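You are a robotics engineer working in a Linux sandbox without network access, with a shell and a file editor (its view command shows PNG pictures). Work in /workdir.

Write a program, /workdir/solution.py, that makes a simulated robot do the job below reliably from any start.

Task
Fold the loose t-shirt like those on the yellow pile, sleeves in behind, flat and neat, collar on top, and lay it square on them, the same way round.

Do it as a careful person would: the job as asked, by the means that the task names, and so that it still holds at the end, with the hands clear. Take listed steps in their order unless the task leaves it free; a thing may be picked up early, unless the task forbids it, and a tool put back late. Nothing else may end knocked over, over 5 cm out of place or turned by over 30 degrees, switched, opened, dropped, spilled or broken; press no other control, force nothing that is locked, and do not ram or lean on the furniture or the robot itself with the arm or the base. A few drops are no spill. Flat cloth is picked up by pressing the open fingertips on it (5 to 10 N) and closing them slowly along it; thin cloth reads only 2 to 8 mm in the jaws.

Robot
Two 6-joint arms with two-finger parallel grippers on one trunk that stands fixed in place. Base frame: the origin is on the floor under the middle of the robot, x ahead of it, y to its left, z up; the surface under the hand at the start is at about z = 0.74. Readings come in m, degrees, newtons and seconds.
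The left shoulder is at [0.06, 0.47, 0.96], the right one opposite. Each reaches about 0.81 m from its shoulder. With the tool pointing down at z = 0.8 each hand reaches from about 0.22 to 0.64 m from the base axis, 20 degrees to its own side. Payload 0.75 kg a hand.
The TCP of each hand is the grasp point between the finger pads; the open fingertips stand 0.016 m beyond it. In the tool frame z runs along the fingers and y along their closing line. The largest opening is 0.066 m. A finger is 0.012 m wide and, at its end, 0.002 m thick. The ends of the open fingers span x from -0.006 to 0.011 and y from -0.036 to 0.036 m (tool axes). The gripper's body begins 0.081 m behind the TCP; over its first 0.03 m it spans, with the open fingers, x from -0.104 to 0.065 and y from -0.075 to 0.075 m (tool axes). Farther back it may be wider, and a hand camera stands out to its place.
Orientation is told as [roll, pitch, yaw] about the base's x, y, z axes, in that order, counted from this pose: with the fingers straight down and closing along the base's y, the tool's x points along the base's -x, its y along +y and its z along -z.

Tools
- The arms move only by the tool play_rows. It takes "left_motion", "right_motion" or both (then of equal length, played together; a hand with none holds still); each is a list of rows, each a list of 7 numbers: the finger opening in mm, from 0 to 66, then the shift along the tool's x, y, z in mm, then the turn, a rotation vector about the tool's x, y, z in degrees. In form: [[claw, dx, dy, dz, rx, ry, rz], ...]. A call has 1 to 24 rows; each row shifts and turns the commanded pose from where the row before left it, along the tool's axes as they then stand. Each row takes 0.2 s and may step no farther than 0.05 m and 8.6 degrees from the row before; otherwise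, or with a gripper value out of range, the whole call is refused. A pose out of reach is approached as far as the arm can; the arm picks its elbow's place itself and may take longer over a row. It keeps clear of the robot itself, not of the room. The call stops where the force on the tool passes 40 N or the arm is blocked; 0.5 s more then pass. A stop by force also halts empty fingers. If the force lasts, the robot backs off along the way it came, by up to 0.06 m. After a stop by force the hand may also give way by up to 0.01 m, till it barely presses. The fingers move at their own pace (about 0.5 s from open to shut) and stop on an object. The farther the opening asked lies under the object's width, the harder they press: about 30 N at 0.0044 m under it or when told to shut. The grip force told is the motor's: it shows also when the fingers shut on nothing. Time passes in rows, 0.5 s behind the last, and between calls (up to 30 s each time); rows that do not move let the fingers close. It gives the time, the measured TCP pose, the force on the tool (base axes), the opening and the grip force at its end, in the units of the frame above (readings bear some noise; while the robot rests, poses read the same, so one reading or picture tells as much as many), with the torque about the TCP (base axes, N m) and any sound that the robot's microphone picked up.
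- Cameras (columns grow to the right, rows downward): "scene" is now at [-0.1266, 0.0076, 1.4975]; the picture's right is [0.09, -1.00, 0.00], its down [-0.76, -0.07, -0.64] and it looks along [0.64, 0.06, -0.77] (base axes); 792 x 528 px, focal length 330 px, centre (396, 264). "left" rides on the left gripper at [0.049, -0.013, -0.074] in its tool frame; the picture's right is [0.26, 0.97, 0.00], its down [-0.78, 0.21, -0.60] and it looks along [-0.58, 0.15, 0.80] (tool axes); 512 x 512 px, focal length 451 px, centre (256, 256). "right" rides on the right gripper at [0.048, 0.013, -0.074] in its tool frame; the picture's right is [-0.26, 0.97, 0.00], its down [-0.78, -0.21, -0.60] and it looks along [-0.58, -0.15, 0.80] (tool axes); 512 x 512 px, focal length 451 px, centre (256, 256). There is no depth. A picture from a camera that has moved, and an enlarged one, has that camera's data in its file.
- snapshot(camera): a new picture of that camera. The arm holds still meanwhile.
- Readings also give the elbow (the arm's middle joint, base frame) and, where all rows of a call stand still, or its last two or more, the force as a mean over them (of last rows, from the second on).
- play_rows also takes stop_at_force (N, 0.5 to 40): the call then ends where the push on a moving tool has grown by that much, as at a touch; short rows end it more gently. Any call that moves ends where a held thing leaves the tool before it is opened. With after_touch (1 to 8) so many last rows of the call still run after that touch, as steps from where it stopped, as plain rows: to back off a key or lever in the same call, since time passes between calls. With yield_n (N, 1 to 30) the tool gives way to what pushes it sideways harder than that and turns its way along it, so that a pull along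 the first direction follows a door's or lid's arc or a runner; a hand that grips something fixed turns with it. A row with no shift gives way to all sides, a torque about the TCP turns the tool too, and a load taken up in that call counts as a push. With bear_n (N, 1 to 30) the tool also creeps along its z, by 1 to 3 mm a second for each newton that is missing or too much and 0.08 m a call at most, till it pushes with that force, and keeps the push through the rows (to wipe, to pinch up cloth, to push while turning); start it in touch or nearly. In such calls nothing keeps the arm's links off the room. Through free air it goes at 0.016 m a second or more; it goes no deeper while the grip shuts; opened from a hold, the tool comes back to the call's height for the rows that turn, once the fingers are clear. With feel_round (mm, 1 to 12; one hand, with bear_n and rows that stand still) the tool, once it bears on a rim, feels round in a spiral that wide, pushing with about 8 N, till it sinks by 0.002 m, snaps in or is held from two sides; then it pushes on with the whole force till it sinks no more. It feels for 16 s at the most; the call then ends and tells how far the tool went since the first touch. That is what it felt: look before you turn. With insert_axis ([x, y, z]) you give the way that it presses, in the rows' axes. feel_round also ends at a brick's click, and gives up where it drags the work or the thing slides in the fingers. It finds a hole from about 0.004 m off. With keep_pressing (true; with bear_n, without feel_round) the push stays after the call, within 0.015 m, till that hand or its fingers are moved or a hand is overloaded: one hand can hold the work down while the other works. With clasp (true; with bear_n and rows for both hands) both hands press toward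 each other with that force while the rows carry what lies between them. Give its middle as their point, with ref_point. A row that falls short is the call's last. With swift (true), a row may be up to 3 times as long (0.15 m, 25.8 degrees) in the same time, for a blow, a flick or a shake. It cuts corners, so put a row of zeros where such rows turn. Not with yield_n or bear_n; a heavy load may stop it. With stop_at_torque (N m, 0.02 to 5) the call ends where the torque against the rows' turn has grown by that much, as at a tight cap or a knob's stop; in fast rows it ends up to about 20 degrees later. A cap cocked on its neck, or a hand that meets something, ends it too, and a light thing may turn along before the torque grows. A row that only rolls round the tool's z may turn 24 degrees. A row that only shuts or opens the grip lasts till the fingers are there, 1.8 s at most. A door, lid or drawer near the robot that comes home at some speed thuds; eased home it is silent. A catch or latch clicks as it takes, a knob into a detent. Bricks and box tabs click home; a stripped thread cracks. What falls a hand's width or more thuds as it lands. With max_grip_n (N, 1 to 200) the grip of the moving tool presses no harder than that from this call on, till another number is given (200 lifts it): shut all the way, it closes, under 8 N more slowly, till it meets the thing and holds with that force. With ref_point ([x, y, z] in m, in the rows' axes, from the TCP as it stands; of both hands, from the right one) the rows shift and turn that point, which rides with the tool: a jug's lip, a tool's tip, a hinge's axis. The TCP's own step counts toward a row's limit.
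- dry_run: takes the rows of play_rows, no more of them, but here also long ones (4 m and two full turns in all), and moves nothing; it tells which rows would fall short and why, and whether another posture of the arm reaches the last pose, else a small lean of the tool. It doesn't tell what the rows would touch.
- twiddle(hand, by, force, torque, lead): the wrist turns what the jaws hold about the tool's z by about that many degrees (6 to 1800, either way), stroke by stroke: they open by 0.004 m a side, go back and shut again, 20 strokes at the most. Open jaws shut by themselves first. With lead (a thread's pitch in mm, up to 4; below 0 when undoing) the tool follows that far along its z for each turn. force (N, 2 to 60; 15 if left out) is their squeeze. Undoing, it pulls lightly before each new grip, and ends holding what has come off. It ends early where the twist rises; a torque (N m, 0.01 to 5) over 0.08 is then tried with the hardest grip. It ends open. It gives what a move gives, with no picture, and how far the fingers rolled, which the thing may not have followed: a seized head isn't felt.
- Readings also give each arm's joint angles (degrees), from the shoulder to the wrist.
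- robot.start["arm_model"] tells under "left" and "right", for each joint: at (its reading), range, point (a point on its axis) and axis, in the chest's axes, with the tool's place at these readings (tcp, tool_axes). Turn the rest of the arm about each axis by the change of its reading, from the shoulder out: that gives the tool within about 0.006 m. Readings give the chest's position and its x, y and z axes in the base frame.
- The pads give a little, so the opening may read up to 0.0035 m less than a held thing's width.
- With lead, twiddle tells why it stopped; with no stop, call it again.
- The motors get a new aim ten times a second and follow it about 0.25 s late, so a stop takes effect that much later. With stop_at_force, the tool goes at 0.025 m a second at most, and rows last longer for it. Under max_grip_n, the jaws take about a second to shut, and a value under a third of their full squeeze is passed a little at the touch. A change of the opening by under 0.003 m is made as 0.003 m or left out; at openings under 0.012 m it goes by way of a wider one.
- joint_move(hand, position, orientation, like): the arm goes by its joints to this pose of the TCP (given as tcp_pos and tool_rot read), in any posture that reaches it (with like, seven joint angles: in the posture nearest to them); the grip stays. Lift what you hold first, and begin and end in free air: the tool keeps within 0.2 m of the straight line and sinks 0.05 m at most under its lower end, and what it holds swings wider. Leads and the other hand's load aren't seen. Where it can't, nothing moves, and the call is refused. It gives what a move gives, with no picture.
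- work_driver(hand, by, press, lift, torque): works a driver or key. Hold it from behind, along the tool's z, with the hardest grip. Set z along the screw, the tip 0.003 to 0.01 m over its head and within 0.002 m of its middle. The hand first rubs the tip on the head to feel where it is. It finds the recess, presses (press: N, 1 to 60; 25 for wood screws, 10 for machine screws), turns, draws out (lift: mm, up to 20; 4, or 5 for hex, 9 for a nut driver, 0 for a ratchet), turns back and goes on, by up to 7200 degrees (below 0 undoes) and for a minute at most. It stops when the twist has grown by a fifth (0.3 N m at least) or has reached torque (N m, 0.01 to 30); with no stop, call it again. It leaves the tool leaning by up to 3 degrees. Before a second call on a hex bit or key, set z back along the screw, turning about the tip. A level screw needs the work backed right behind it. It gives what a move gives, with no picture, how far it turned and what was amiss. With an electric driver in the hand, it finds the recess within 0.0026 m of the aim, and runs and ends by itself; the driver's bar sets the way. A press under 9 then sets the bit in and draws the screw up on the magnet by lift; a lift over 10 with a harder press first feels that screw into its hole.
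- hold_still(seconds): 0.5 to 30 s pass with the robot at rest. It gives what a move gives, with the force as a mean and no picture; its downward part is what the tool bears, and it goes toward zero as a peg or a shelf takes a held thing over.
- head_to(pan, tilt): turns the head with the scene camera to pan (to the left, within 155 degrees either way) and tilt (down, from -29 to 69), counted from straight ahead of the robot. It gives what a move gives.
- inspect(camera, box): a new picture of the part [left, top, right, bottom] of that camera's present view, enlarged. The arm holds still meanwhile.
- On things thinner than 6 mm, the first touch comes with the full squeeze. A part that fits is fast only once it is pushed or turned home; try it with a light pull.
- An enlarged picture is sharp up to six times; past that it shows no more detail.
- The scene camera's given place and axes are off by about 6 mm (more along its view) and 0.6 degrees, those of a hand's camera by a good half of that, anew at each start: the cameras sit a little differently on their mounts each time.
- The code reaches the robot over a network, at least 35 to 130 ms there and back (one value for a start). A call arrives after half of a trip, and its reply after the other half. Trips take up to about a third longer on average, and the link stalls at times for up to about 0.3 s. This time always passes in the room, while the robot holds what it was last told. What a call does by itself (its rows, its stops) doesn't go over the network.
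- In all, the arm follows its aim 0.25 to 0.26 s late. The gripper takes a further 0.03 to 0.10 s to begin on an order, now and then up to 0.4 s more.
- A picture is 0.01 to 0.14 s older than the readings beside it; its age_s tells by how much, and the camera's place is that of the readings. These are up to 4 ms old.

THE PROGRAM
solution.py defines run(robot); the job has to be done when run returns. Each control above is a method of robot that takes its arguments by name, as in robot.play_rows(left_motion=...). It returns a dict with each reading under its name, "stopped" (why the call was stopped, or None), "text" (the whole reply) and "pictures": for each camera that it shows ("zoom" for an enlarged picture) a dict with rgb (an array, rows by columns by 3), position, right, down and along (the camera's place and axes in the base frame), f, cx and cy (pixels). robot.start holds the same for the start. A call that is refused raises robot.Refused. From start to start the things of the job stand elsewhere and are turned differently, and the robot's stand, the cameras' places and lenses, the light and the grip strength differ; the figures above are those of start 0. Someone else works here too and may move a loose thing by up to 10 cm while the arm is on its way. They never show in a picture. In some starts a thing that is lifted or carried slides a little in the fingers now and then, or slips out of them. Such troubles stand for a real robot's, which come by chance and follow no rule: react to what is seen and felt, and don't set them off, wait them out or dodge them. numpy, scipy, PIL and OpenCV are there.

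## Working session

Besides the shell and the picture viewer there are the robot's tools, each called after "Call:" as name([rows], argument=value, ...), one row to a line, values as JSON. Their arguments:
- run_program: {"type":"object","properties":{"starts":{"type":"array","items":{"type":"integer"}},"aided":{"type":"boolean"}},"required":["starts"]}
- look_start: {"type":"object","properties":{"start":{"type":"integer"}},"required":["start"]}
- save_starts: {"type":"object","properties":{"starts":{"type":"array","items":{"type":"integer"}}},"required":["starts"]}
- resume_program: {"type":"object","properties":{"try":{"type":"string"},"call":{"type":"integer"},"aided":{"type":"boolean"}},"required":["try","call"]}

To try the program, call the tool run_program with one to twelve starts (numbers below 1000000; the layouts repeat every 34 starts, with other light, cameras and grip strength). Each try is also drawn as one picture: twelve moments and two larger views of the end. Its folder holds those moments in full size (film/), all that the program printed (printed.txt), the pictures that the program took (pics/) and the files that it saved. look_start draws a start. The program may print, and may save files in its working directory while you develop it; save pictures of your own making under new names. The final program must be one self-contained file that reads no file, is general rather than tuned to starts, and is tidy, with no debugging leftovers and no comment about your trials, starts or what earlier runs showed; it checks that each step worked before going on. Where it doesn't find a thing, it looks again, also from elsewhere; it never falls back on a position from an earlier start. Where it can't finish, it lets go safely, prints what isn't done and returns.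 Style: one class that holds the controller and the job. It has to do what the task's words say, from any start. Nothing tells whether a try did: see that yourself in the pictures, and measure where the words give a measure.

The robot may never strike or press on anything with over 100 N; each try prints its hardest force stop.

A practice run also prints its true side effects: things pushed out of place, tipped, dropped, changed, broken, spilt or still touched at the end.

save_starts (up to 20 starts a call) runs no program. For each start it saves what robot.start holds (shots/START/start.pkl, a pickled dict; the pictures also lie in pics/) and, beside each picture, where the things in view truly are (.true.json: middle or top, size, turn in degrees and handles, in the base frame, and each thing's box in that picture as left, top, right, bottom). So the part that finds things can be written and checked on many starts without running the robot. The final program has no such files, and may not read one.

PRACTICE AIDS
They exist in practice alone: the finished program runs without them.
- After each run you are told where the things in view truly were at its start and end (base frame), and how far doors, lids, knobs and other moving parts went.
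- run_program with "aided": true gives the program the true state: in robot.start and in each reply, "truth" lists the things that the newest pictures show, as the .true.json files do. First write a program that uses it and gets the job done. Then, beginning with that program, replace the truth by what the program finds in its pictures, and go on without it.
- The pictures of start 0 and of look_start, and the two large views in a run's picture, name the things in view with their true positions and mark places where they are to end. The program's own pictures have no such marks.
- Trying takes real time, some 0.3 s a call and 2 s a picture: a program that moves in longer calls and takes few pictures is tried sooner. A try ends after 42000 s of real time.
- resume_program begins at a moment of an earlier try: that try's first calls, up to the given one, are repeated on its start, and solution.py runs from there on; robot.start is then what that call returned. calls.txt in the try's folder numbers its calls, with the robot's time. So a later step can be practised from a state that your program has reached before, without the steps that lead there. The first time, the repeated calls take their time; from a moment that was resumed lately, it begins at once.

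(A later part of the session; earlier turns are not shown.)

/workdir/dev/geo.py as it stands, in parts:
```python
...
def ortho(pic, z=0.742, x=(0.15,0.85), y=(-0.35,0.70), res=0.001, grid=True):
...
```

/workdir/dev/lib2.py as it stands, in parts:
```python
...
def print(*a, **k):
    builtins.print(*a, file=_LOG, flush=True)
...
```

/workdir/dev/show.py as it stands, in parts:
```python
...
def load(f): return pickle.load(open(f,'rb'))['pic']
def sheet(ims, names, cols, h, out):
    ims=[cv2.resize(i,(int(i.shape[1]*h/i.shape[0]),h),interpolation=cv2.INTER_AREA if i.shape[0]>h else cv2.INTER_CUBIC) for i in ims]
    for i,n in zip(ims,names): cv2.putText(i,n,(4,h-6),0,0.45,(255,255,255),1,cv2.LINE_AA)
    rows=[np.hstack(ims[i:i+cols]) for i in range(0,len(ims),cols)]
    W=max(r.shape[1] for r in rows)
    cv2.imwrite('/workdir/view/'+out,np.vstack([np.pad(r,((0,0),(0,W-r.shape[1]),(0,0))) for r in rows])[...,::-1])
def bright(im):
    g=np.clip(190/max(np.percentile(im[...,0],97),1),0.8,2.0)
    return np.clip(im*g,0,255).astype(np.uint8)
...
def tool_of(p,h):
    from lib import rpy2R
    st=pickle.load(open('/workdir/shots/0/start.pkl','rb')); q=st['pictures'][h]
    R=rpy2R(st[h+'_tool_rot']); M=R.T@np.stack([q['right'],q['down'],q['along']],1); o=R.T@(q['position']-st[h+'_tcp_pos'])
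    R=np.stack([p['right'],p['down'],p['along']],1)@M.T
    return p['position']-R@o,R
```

View /workdir/view/a.png

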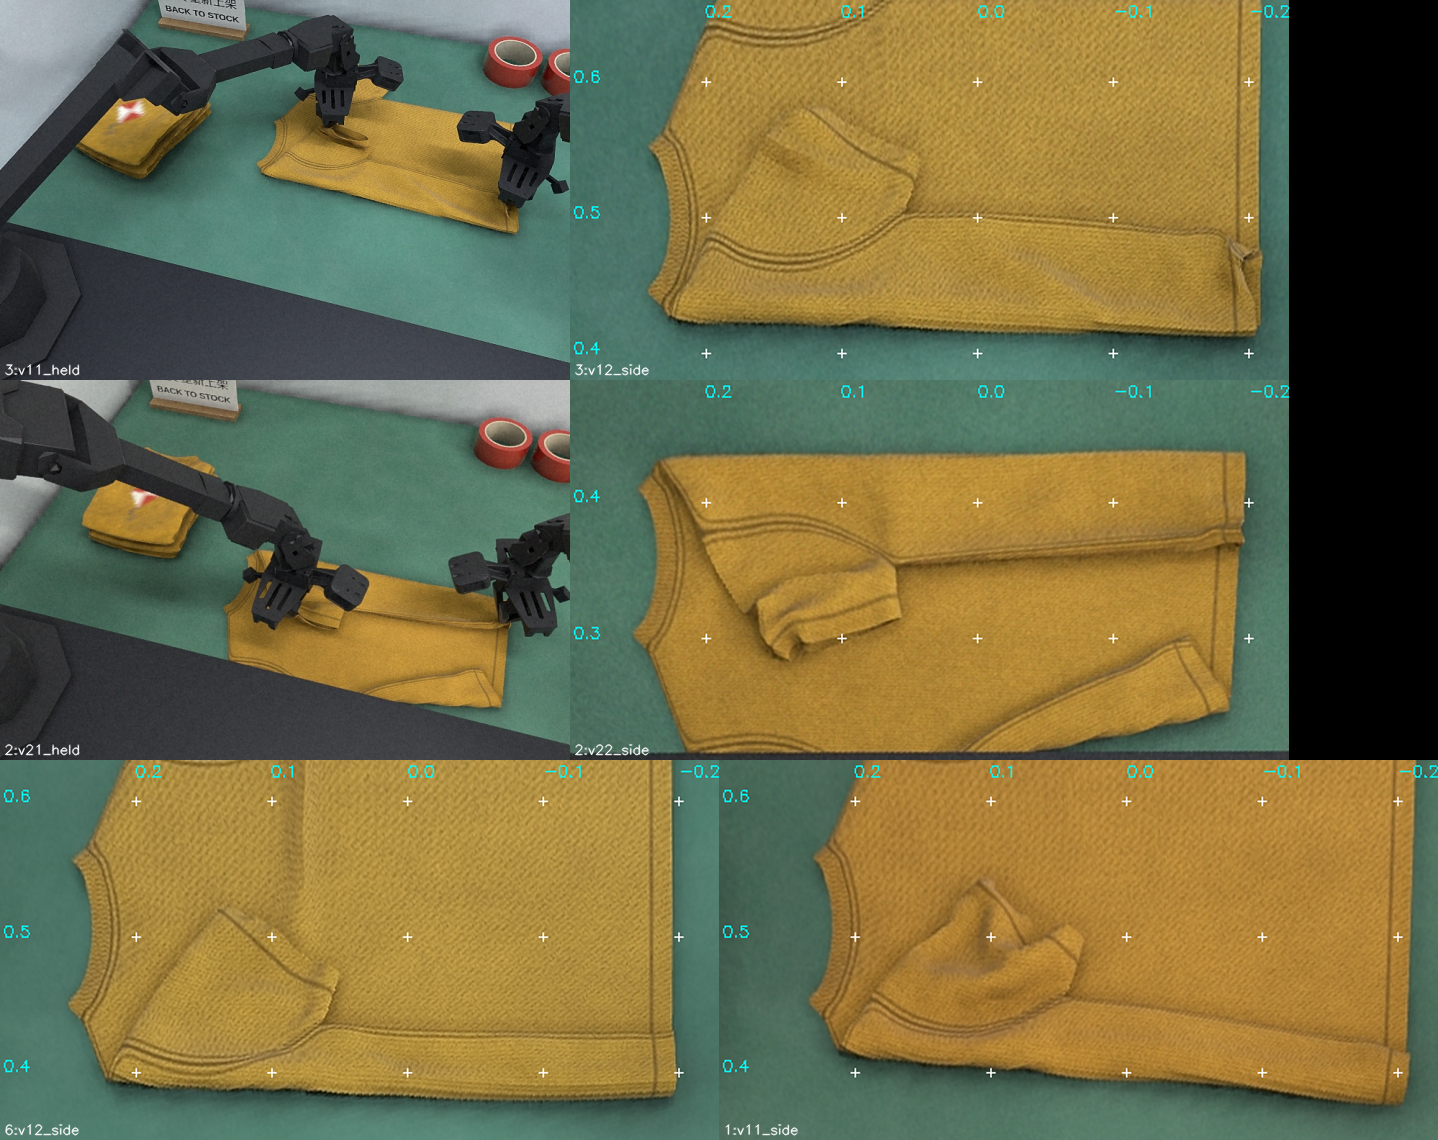

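```bash
cd /workdir/dev; python3 - <<'E'
import pickle,cv2,numpy as np
from show import *
from lib import proj
p=pickle.load(open('/workdir/shots/0/start.pkl','rb'))['pictures']['scene']
def ground(pic, uv, z):
    uv=np.asarray(uv,float); d = pic['along'] + ((uv[0] - pic['cx']) * pic['right'] + (uv[1] - pic['cy']) * pic['down']) / pic['f']
    return pic['position'] + d * ((z - pic['position'][2]) /d[2])
for uv in ((792,398),(735,392),(400,351),(600,368)): print(uv, ground(p,uv,0.74).round(3), ground(p,uv,0.84).round(3))
import glob
fs=[glob.glob('/workdir/runs/005_start8/v*above_right.pkl')[0],glob.glob('/workdir/runs/005_start2/v*above_right.pkl')[2],glob.glob('/workdir/runs/005_start4/v*pinched_left.pkl')[0]]
fs=sorted(glob.glob('/workdir/runs/005_start8/v*above_*.pkl'))[1:6]
ims=[cv2.resize(p['rgb'][330:450,640:792],None,fx=3,fy=3)]+[load(f)['rgb'] for f in fs[:3]]
sheet([bright(i) for i in ims],['']*4,4,330,'a.png')
E
grep -h -B1 -A3 "^\[arc\]" /workdir/runs/005_start6/log.txt | head -5 | cut -c1-200;  grep -h -A2 "^\[pinched\]" /workdir/runs/005_start6/log.txt | head -3 | cut -c1-200
```

```text
(792, 398) [ 0.199 -0.851  0.74 ] [ 0.156 -0.737  0.84 ]
(735, 392) [ 0.201 -0.731  0.74 ] [ 0.158 -0.634  0.84 ]
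(400, 351) [0.229 0.031 0.74 ] [0.182 0.028 0.84 ]
(600, 368) [ 0.231 -0.444  0.74 ] [ 0.183 -0.385  0.84 ]
   NOTE ['stopped in row 9 (right hand): the held thing left the tool; the commanded pose is now the measured one'] {'stopped in row 9 (right hand)': 'the held thing left the tool; the commanded pose 
[arc] t=39.0 real=996 stop=stopped in row 9 (right hand): the held thing left the tool; the commanded pose is now the measured one
   l p=[0.4525 0.1467 0.8714] err=[0. 0. 0.] rerr=[0. 0. 0.] F=[-0.6, 0.7, 0.3] gap=0.0024 g=12.6
   r p=[ 0.4231 -0.1859  0.8159] err=[0. 0. 0.] rerr=[0. 0. 0.] F=[-0.9, -2.0, -0.6] gap=0.0 g=5.8
[held] t=39.0 real=1003 stop=None
[pinched] t=35.8 real=897 stop=None
   l p=[0.2637 0.1448 0.7577] err=[ 5.8 -4.2  8.7] rerr=[-1.2 -1.  -0. ] F=[1.5, -0.8, 11.4] gap=0.0024 g=13.3
   r p=[ 0.3462 -0.1891  0.758 ] err=[4.4 5.5 9. ] rerr=[ 1.2 -0.8  0. ] F=[-1.0, 0.1, 7.8] gap=0.0018 g=17.9
```

View /workdir/runs/005_start7/film.png

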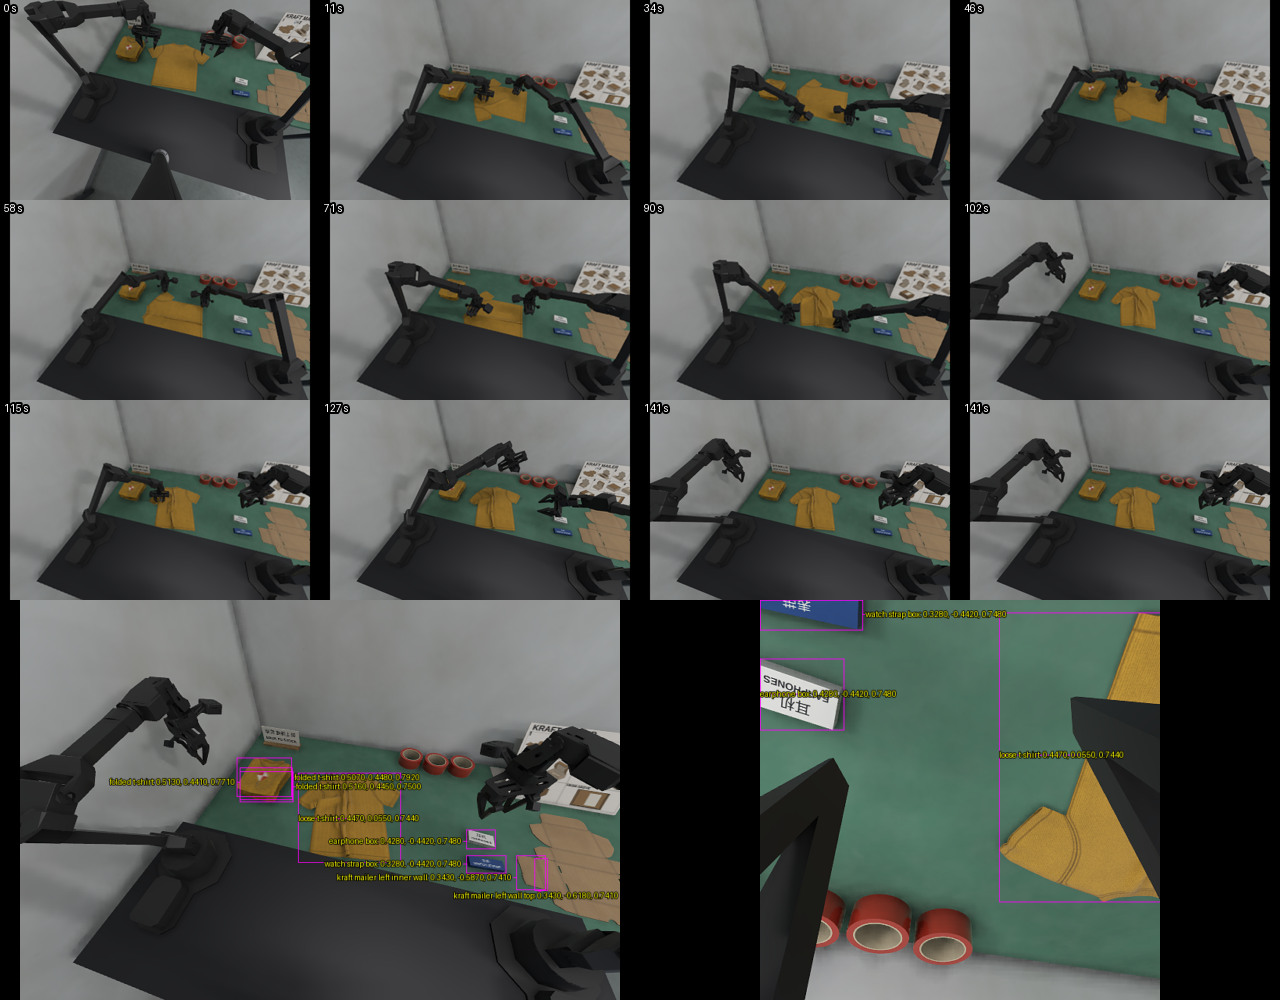

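```bash
cd /workdir/dev; cat > core.py <<'E'
"""Fold the loose t-shirt and lay it on the pile of folded ones."""
import cv2
import numpy as np
from scipy.optimize import least_squares
from scipy.spatial import cKDTree
from scipy.spatial.transform import Rotation

HANDS = ("left", "right")
SIDE = {"left": 1, "right": -1}
SHOULDER = {"left": np.array([0.06, 0.47, 0.96]), "right": np.array([0.06, -0.47, 0.96])}
UP = np.array([0.0, 0.0, 1.0])
DOWNWARD = np.diag([-1.0, 1.0, -1.0])   # tool axes with the fingers straight down
TIP = np.array([0.004, 0.0, 0.016])     # the fingertips' middle, in tool axes
TABLE = 0.741


# Geometry. A frame is (x, y, yaw) on the table; in it, u runs along the yaw and v to its left.

def heading(deg):
    return np.array([np.cos(np.radians(deg)), np.sin(np.radians(deg)), 0.0])


def spin(deg):
    c, s, _ = heading(deg)
    return np.array([[c, -s], [s, c]])


def unit(v):
    return v / np.linalg.norm(v)


def wrap(deg):
    return (deg + 180) % 360 - 180


def flat(p, height=0.0):
    return np.array([p[0], p[1], TABLE + height])


def place(frame, u, v, height=0.0):
    return flat(np.asarray(frame[:2]) + spin(frame[2]) @ [u, v], height)


def local(frame, points):
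    return (np.asarray(points)[..., :2] - frame[:2]) @ spin(frame[2])


def turn(axis, deg):
    return Rotation.from_rotvec(unit(np.asarray(axis, float)) * np.radians(deg)).as_matrix()


def twist(a, b):
    """The rotation vector, in a's axes, that takes orientation a to b."""
    return Rotation.from_matrix(a.T @ b).as_rotvec()


def blend(a, b, share):
    return a @ Rotation.from_rotvec(twist(a, b) * share).as_matrix()


def tool(yaw, lean=0.0):
    """Fingers down, closing across the yaw and leaning so that they point along it."""
    return turn(UP, yaw) @ turn([0, 1, 0], -lean) @ DOWNWARD


def reaches(hand, tip, axes):
    wrist = tip - axes @ TIP - 0.2 * axes[:, 2] - SHOULDER[hand]
    out, up = np.hypot(*wrist[:2]), wrist[2]
    if up > 0.156 * out:
        return np.hypot(out, up) < 0.595
    return out < 0.3 or np.hypot(out - 0.302, up - 0.047) < 0.293


def leaned(hand, tip, axes):
    """The orientation, leaned away from the shoulder as far as it takes to reach the place."""
    hinge = np.cross(tip - SHOULDER[hand], UP)
    tries = [turn(hinge, deg) @ axes for deg in range(56)]
    return next((t for t in tries if reaches(hand, tip, t)), tries[40])


def level(hand, tip, yaw, least=0):
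    """Like leaned, but with both fingertips kept at one height."""
    way = np.sign((tip - SHOULDER[hand]) @ heading(yaw))
    tries = [tool(yaw, way * deg) for deg in range(least, 48)]
    return next((t for t in tries if reaches(hand, tip - 0.01 * UP, t)), tries[-1])


# Pictures

def project(pic, points):
    d = np.asarray(points, float) - pic["position"]
    uv = np.stack([d @ pic["right"], d @ pic["down"]], -1) / (d @ pic["along"])[..., None]
    return pic["f"] * uv + [pic["cx"], pic["cy"]]


def ground(pic, uv, z):
    uv = (np.asarray(uv, float) - [pic["cx"], pic["cy"]]) / pic["f"]
    ray = pic["along"] + uv[..., :1] * pic["right"] + uv[..., 1:] * pic["down"]
    return pic["position"] + ray * (z - pic["position"][2]) / np.minimum(ray[..., 2:], -1e-3)


def colours(rgb):
    """Masks of yellow cloth and of the green table."""
    r, g, b = cv2.split(cv2.GaussianBlur(rgb.astype(np.float32), (0, 0), 1.0) + 1)
    yellow = (b < 0.52 * r) & (b < 0.68 * g) & (g > 0.55 * r) & (g < 0.97 * r)
    green = (g > 1.12 * r) & (g > 0.95 * b)
    lit = np.maximum(r, g)
    bright = np.percentile(lit[yellow | green], 70) if (yellow | green).any() else 255
    return yellow & (lit > 0.4 * bright), green & (lit > 0.25 * bright)


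def border(pic, z):
    """Points where cloth meets bare table, on the plane at height z."""
    k = np.ones((3, 3), np.uint8)
    yellow, green = (cv2.morphologyEx(m.astype(np.uint8), cv2.MORPH_OPEN, k, iterations=2)
                     for m in colours(pic["rgb"]))
    v, u = np.nonzero((yellow - cv2.erode(yellow, k)) & cv2.dilate(green, k, iterations=6))
    points = ground(pic, np.stack([u, v], -1), z)[:, :2]
    return points[np.unique(np.round(points / 0.002), axis=0, return_index=True)[1]]


def outlines(pic, z, cell=0.002):
    """The outlines of the yellow things on the plane at height z, the largest first."""
    xs, ys = np.arange(0.14, 0.9, cell), np.arange(-0.5, 0.8, cell)
    x, y = np.meshgrid(xs, ys)
    uv = project(pic, np.stack([x, y, np.full_like(x, z)], -1)).astype(np.float32)
    mask = cv2.remap(colours(pic["rgb"])[0].astype(np.float32), uv[..., 0], uv[..., 1], cv2.INTER_LINEAR)
    mask = cv2.morphologyEx((mask > 0.5).astype(np.uint8), cv2.MORPH_CLOSE, np.ones((3, 3), np.uint8))
    found = cv2.findContours(mask, cv2.RETR_EXTERNAL, cv2.CHAIN_APPROX_NONE)[0]
    found = [c[:, 0] * cell + [xs[0], ys[0]] for c in found]
    return sorted((c for c in found if area(c) > 0.015), key=area, reverse=True)


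def area(outline):
    return cv2.contourArea(outline.astype(np.float32))


def centroid(outline):
    m = cv2.moments(outline.astype(np.float32) * 1000)
    return np.array([m["m10"], m["m01"]]) / m["m00"] / 1000


def measure_shirt(outline):
    """The frame (hem's middle, toward the collar) and the measures of a shirt that lies open."""
    middle = centroid(outline)
    tree = cKDTree(outline - middle)

    def lopsided(yaw):
        mirrored = ((outline[::3] - middle) @ spin(yaw) * [1, -1]) @ spin(yaw).T
        return np.minimum(tree.query(mirrored)[0], 0.03).mean()

    yaw = min(np.arange(0, 180, 2.0), key=lopsided)
    yaw = min(np.arange(yaw - 2, yaw + 2, 0.25), key=lopsided)
    uv = (outline - middle) @ spin(yaw)
    if uv[np.argmax(np.abs(uv[:, 1])), 0] < 0:
        yaw, uv = yaw - 180, -uv
    hem = np.median(uv[(uv[:, 0] < 0) & (np.abs(uv[:, 1]) < 0.1), 0])
    uv = uv - [hem, 0]
    length = uv[:, 0].max()
    half = np.median(np.abs(uv[np.abs(uv[:, 0] / length - 0.28) < 0.18, 1]))
    cuff = np.mean([uv[np.argmax(s * uv[:, 1] + 0.25 * uv[:, 0])] * [1, s] for s in (1, -1)], 0)
    frame = np.r_[middle + spin(yaw) @ [hem, 0], yaw]
    return frame, dict(outline=uv, length=length, half=half, cuff=cuff, lopsided=lopsided(yaw))


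def register(model, points, about, span, swing=6.0, tol=0.004):
    """The shift and the turn about a point that lay the model on the points, and the share that fits."""
    tree, seen = cKDTree(model - about), points - about

    def gaps(x):
        return tree.query((seen - x[:2]) @ spin(x[2]))[0]

    def cost(x):
        return np.minimum(gaps(x), 2 * tol).mean()

    grid = np.arange(-span, span + 1e-6, 0.004)
    starts = (np.array([x, y, a]) for x in grid for y in grid for a in np.arange(-swing, swing + 0.1, 6.0))
    best = min(starts, key=lambda x: cost(x) + 0.01 * np.hypot(*x[:2]))
    steps = np.array([[3, 0, 0], [0, 3, 0], [0, 0, 3000], [2, 2, 0], [2, -2, 0]]) / 1000
    for scale in (1, 0.5, 0.25, 0.12):
        for _ in range(10):
            better = min([best, *(best + scale * steps), *(best - scale * steps)], key=cost)
            if better is best:
                break
            best = better
    return best[:2], best[2], (gaps(best) < tol).mean()


def fit_line(a, b):
    line = np.array([0.0, np.median(b)])
    for tol in (0.03, 0.015, 0.008, 0.004):
        line = np.polyfit(a, b, 1, w=1 / (1 + ((b - np.polyval(line, a)) / tol) ** 2))
    return line


def fit_corners(outline, yaw):
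    """Corners (back left, back right, front right, front left) and yaw of a four-sided outline."""
    middle = centroid(outline)
    for _ in range(2):
        uv = (outline - middle) @ spin(yaw)
        low, high = np.percentile(uv, [4, 96], axis=0)
        n = (2 * uv - low - high) / (high - low)
        sides = [fit_line(*uv[(s * n[:, 1] > 0.3) & (np.abs(n[:, 0]) < 0.78)].T) for s in (1, -1)]
        ends = [fit_line(*uv[(s * n[:, 0] > 0.3) & (np.abs(n[:, 1]) < 0.7)].T[::-1]) for s in (-1, 1)]
        corners = []
        for side, end in ((sides[0], ends[0]), (sides[1], ends[0]), (sides[1], ends[1]), (sides[0], ends[1])):
            u = (end[0] * side[1] + end[1]) / (1 - end[0] * side[0])
            corners.append(middle + spin(yaw) @ [u, np.polyval(side, u)])
        yaw += np.degrees(np.arctan((sides[0][0] + sides[1][0]) / 2))
    return np.array(corners), yaw


def box_gaps(eye, outline, frame, size):
    """How far the outline's points lie outside the silhouette of a box on the table."""
    length, width, height = size
    foot = np.array([place(frame, u * length, v * width)[:2] for u in (-0.5, 0.5) for v in (-0.5, 0.5)])
    top = eye[:2] + (foot - eye[:2]) * (eye[2] - TABLE) / (eye[2] - TABLE - height)
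    points = np.vstack([foot, top])
    hull = points[cv2.convexHull(points.astype(np.float32), returnPoints=False)[:, 0]]
    edges = np.roll(hull, -1, 0) - hull
    normals = edges[:, ::-1] * [1, -1] / np.linalg.norm(edges, axis=1)[:, None]
    return (outline @ normals.T - (hull * normals).sum(1)).max(1)


def fit_box(eye, outline, size=None):
    """The frame and size of the box whose silhouette on the table is this outline, and the misfit."""
    middle = centroid(outline)
    guess = np.array([0.24, 0.2, 0.06] if size is None else size)
    trust = [0.3, 0.3, 0.3] if size is None else [30, 30, 30]

    def misfit(x):
        return np.r_[box_gaps(eye, outline[::2], x[:3] * [1, 1, 300], x[3:]), (x[3:] - guess) * trust]

    fits = [least_squares(misfit, np.r_[middle, yaw / 300, guess], loss="soft_l1", f_scale=0.003)
            for yaw in (-60, -20, 20, 60)]
    best = min(fits, key=lambda fit: fit.cost)
    (x, y, yaw), size = best.x[:3] * [1, 1, 300], best.x[3:]
    if size[0] < size[1]:
        yaw, size = yaw + 90, size[[1, 0, 2]]
    return np.array([x, y, (yaw + 90) % 180 - 90]), size, np.abs(best.fun).mean()
E
cat > t3.py <<'E'
import glob,pickle,json,time,sys
from core import *
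np.set_printoptions(precision=3,suppress=True)
for s in range(12):
    d=pickle.load(open(f'/workdir/runs/006_start{s}/v01_start.pkl','rb')); p=d['pic']
    T=sorted([t for t in d['read'].get('truth',[]) if t['name']=='folded t-shirt'],key=lambda t:-t['centre'][2])
    O=outlines(p,TABLE); t=time.time(); F,size,e=fit_box(p['position'],O[1]); S,sh=measure_shirt(outlines(p,0.744)[0])
    print(s,F,size,round(e,4),'err',(F-np.r_[T[0]['centre'][:2],T[0]['yaw']+90])*[1000,1000,1] if T else None,'shirt',(S[:2]-[0.2485,0.028])*1000,round(sh['length'],3),round(time.time()-t,2))
E
python3 t3.py
```

```text
0 [ 0.48   0.455 11.769] [0.174 0.163 0.071] 0.0032 err [ -4.248 -12.408  -1.231] shirt [ 8.625 -0.428] 0.443 0.23
1 [0.491 0.412 0.706] [0.179 0.163 0.067] 0.0036 err [  9.562 -20.665  -3.294] shirt [ 15.165 -11.269] 0.446 0.21
2 [ 0.471  0.452 -1.416] [0.186 0.167 0.065] 0.0035 err [-6.676 12.167 -2.416] shirt [-0.358 10.571] 0.449 0.21
3 [  0.478   0.483 -14.863] [0.192 0.171 0.057] 0.0032 err [ 6.244  4.386 -1.863] shirt [ 4.115 -2.888] 0.452 0.23
4 [  0.436   0.474 -20.785] [0.194 0.167 0.061] 0.0031 err [ 4.814 14.723 -0.785] shirt [ 6.715 11.835] 0.45 0.22
5 [ 0.435  0.455 -1.434] [0.189 0.168 0.064] 0.0035 err [-5.767  9.504 -1.434] shirt [-0.477  7.981] 0.451 0.3
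6 [ 0.502  0.453 -1.423] [0.183 0.167 0.063] 0.0035 err [-4.475  2.195 -2.423] shirt [0.401 0.549] 0.448 0.22
7 [ 0.516  0.453 -2.13 ] [0.188 0.168 0.064] 0.0037 err [ 8.558  5.135 -2.13 ] shirt [13.294  0.828] 0.457 0.21
8 [ 0.461  0.451 12.835] [0.172 0.165 0.071] 0.0032 err [-16.52    2.25   -2.165] shirt [-7.308 15.567] 0.436 0.23
9 [0.408 0.443 8.224] [0.178 0.166 0.069] 0.0034 err [-25.143  -2.792  -1.776] shirt [-16.077   2.74 ] 0.442 0.23
10 [  0.399   0.437 -65.958] [0.168 0.163 0.085] 0.0027 err [ -6.5    -9.562 -90.958] shirt [6.406 5.06 ] 0.447 0.16
11 [ 0.463  0.505 -3.073] [0.187 0.168 0.061] 0.0036 err [-2.615 -2.321 -3.073] shirt [1.354 1.248] 0.446 0.22
```

```bash
cd /workdir/dev; python3 - <<'E'
import pickle
from show import *
ims=[]
for s in (6,4,10):
    d=pickle.load(open(f'/workdir/runs/006_start{s}/v01_start.pkl','rb')); p=d['pic']
    ims.append(bright(ortho(p,z=0.802,x=(0.25,0.67),y=(0.27,0.62))))
    if s==6: print([t for t in d['read']['truth'] if 'shirt' in t['name']])
import glob
ims.append(bright(load(glob.glob('/workdir/runs/005_start1/v*hang_right.pkl')[0])['rgb'][60:260,250:450]))
sheet(ims,['6','4','10',''],4,450,'a.png')
E
```

```text
[{'name': 'loose t-shirt', 'centre': [0.479, 0.049, 0.742], 'corners': [[0.234, 0.194, 0.742], [0.263, -0.138, 0.742], [0.616, -0.193, 0.743], [0.572, 0.31, 0.743]], 'top_z': 0.748, 'own_corners': [[0.263, -0.138, 0.742], [0.234, 0.194, 0.742], [0.572, 0.31, 0.743], [0.616, -0.193, 0.743]], 'lies_open': 1.0, 'neck': [0.681, 0.066, 0.742]}, {'name': 'folded t-shirt', 'centre': [0.506, 0.451, 0.792], 'size': [0.189, 0.229, 0.021], 'yaw': -89.0, 'tilt': 0, 'foot_top_z': [0.782, 0.802]}, {'name': 'folded t-shirt', 'centre': [0.513, 0.446, 0.771], 'size': [0.189, 0.229, 0.021], 'yaw': -88.0, 'tilt': 0, 'foot_top_z':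 [0.758, 0.783]}, {'name': 'folded t-shirt', 'centre': [0.516, 0.45, 0.75], 'size': [0.189, 0.229, 0.021], 'yaw': -90.0, 'tilt': 0, 'foot_top_z': [0.738, 0.762]}]
```

View /workdir/view/a.png

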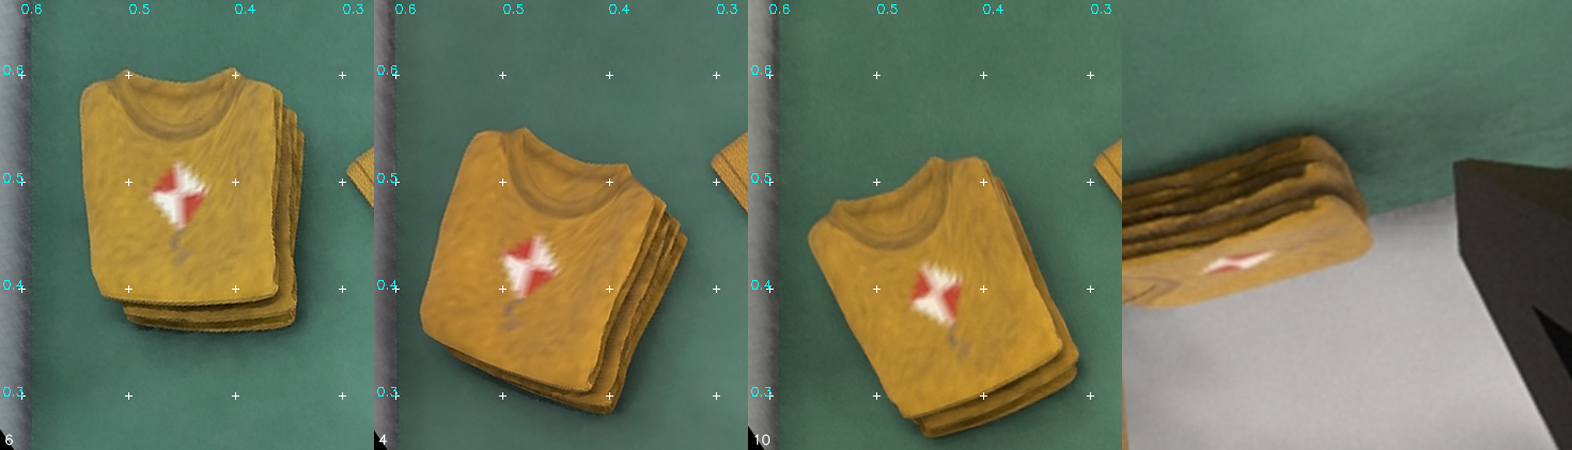

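```bash
cd /workdir/dev; python3 - <<'E'
s=open('core.py').read()
s=s.replace("""    guess = np.array([0.24, 0.2, 0.06] if size is None else size)
    trust = [0.3, 0.3, 0.3] if size is None else [30, 30, 30]
""","""    guess = np.array([0.2, 0.17, 0.063] if size is None else size)
    trust = 1.0 if size is None else 30.0
""")
s+='''

def mount_error(pic, tcp, axes, gap):
    """How far right and down a hand camera sits off its stated place, by where the fingertips show."""
    lit = cv2.GaussianBlur(pic["rgb"].astype(np.float32), (0, 0), 1.0)[..., :2].max(-1)
    tips = np.array([tcp + axes @ [0.011, s * gap / 2, 0.016] for s in (-1, 1)])
    offsets = []
    for uv, way in zip(project(pic, tips), ([0.6, -0.8], [-0.6, -0.8])):
        corner = np.maximum(uv.astype(int) - 45, 0)
        patch = lit[corner[1]:corner[1] + 90, corner[0]:corner[0] + 90]
        low, high = np.percentile(patch, [3, 70])
        dark = (patch < low + 0.4 * (high - low)).astype(np.uint8)
        dark = np.argwhere(cv2.morphologyEx(dark, cv2.MORPH_OPEN, np.ones((3, 3), np.uint8)))[:, ::-1]
        if len(dark) < 50:
            return None
        offsets.append(corner + dark[np.argmax(dark @ way)] - uv)
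    if np.linalg.norm(offsets[0] - offsets[1]) > 20:
        return None
    return -np.mean(offsets, 0) * ((tips.mean(0) - pic["position"]) @ pic["along"]) / pic["f"]
'''
open('core.py','w').write(s)
E
python3 t3.py | cut -c1-110
python3 - <<'E'
import sys; sys.path.insert(0,'/workdir/dev')
import glob,pickle,re
from core import *
from show import *
np.set_printoptions(precision=1,suppress=True)
ims=[];names=[]
for s,w in ((6,30),(7,30),(8,38),(9,38),(10,36),(11,38)):
  for h in HANDS:
    out=[]
    for f in sorted(glob.glob(f'/workdir/runs/006_start{s}/v*_{h}.pkl')):
        if 'lifted' in f: continue
        p=load(f); tcp,R=tool_of(p,h); d=mount_error(p,tcp,R,w/1000); out.append(None if d is None else d*1000)
        if d is None and len(ims)<12:
            im=bright(p['rgb']).copy()
            for uv in project(p,[tcp+R@[0.011,k*w/2000,0.016] for k in(-1,1)]): cv2.circle(im,tuple(uv.astype(int)),3,(255,0,0),-1)
            ims.append(im[80:330,100:420]); names.append(f'{s}{h}')
    print(s,h,*out)
sheet(ims,names,6,200,'a.png')
E
```

```text
0 [ 0.482  0.456 11.776] [0.179 0.166 0.066] 0.0032 err [ -1.885 -10.707  -1.224] shirt [ 8.625 -0.428] 0.443 
1 [0.492 0.413 0.691] [0.182 0.165 0.064] 0.0036 err [ 11.102 -19.699  -3.309] shirt [ 15.165 -11.269] 0.446 0
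2 [ 0.472  0.453 -1.388] [0.187 0.168 0.064] 0.0035 err [-5.965 12.683 -2.388] shirt [-0.358 10.571] 0.449 0.1
3 [  0.478   0.483 -14.854] [0.192 0.17  0.057] 0.0031 err [ 5.894  4.097 -1.854] shirt [ 4.115 -2.888] 0.452 
4 [  0.436   0.474 -20.799] [0.194 0.167 0.061] 0.0031 err [ 4.828 14.72  -0.799] shirt [ 6.715 11.835] 0.45 0
5 [ 0.436  0.455 -1.438] [0.19  0.168 0.064] 0.0035 err [-5.327  9.859 -1.438] shirt [-0.477  7.981] 0.451 0.1
6 [ 0.502  0.454 -1.317] [0.184 0.168 0.062] 0.0035 err [-3.896  2.593 -2.317] shirt [0.401 0.549] 0.448 0.13
7 [ 0.516  0.453 -2.113] [0.189 0.169 0.063] 0.0037 err [ 9.036  5.456 -2.113] shirt [13.294  0.828] 0.457 0.1
8 [ 0.463  0.453 13.017] [0.176 0.166 0.067] 0.0032 err [-14.542   3.648  -1.983] shirt [-7.308 15.567] 0.436 
9 [0.409 0.445 8.278] [0.182 0.168 0.065] 0.0034 err [-23.515  -1.488  -1.722] shirt [-16.077   2.74 ] 0.442 0
10 [  0.401   0.439 -65.773] [0.169 0.168 0.08 ] 0.0028 err [ -4.12   -7.601 -90.773] shirt [6.406 5.06 ] 0.44
11 [ 0.463  0.505 -2.92 ] [0.187 0.168 0.061] 0.0036 err [-2.601 -2.186 -2.92 ] shirt [1.354 1.248] 0.446 0.13
6 left None None [ 0.2 -2.3] None [-0.1 -0.9] [ 0.  -2.5]
6 right None [-4.7 -4.2] None None [-4.9 -4.2] [-4.9 -4.1]
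7 left None [ 0.9 -1.2] [ 1.  -1.2] [ 0.8 -1.5] None [ 0.9 -1.5]
7 right [ 0.5 -2.4] [ 0.6 -2.4] [ 0.5 -2.3] None [ 0.4 -2.4] None
8 left [1.4 0.3] [1.  0.2] None [1.4 0.4] [1.3 0.3] [1.3 0.3]
8 right None None None None [-1.7 -3.8] [-1.7 -4. ]
9 left None None None [-0.3 -1.2] [-0.1 -1.3] [-0.2 -1.3]
9 right None None None None [-1.2  1.6] [-1.3  1.6]
10 left [0.5 0.6] None [0.5 0.7] [0.4 0.6] [2.2 0.8] None
10 right [ 2.2 -6.6] None None None [ 2.3 -6.5] [ 2.2 -6.6]
11 left None None None [-0.3 -2.4] [ 0.3 -0.5] [-0.2 -2.4]
11 right None [-0.3 -1.3] None None [ 0.5 -1.7] [ 0.6 -1.8]
```

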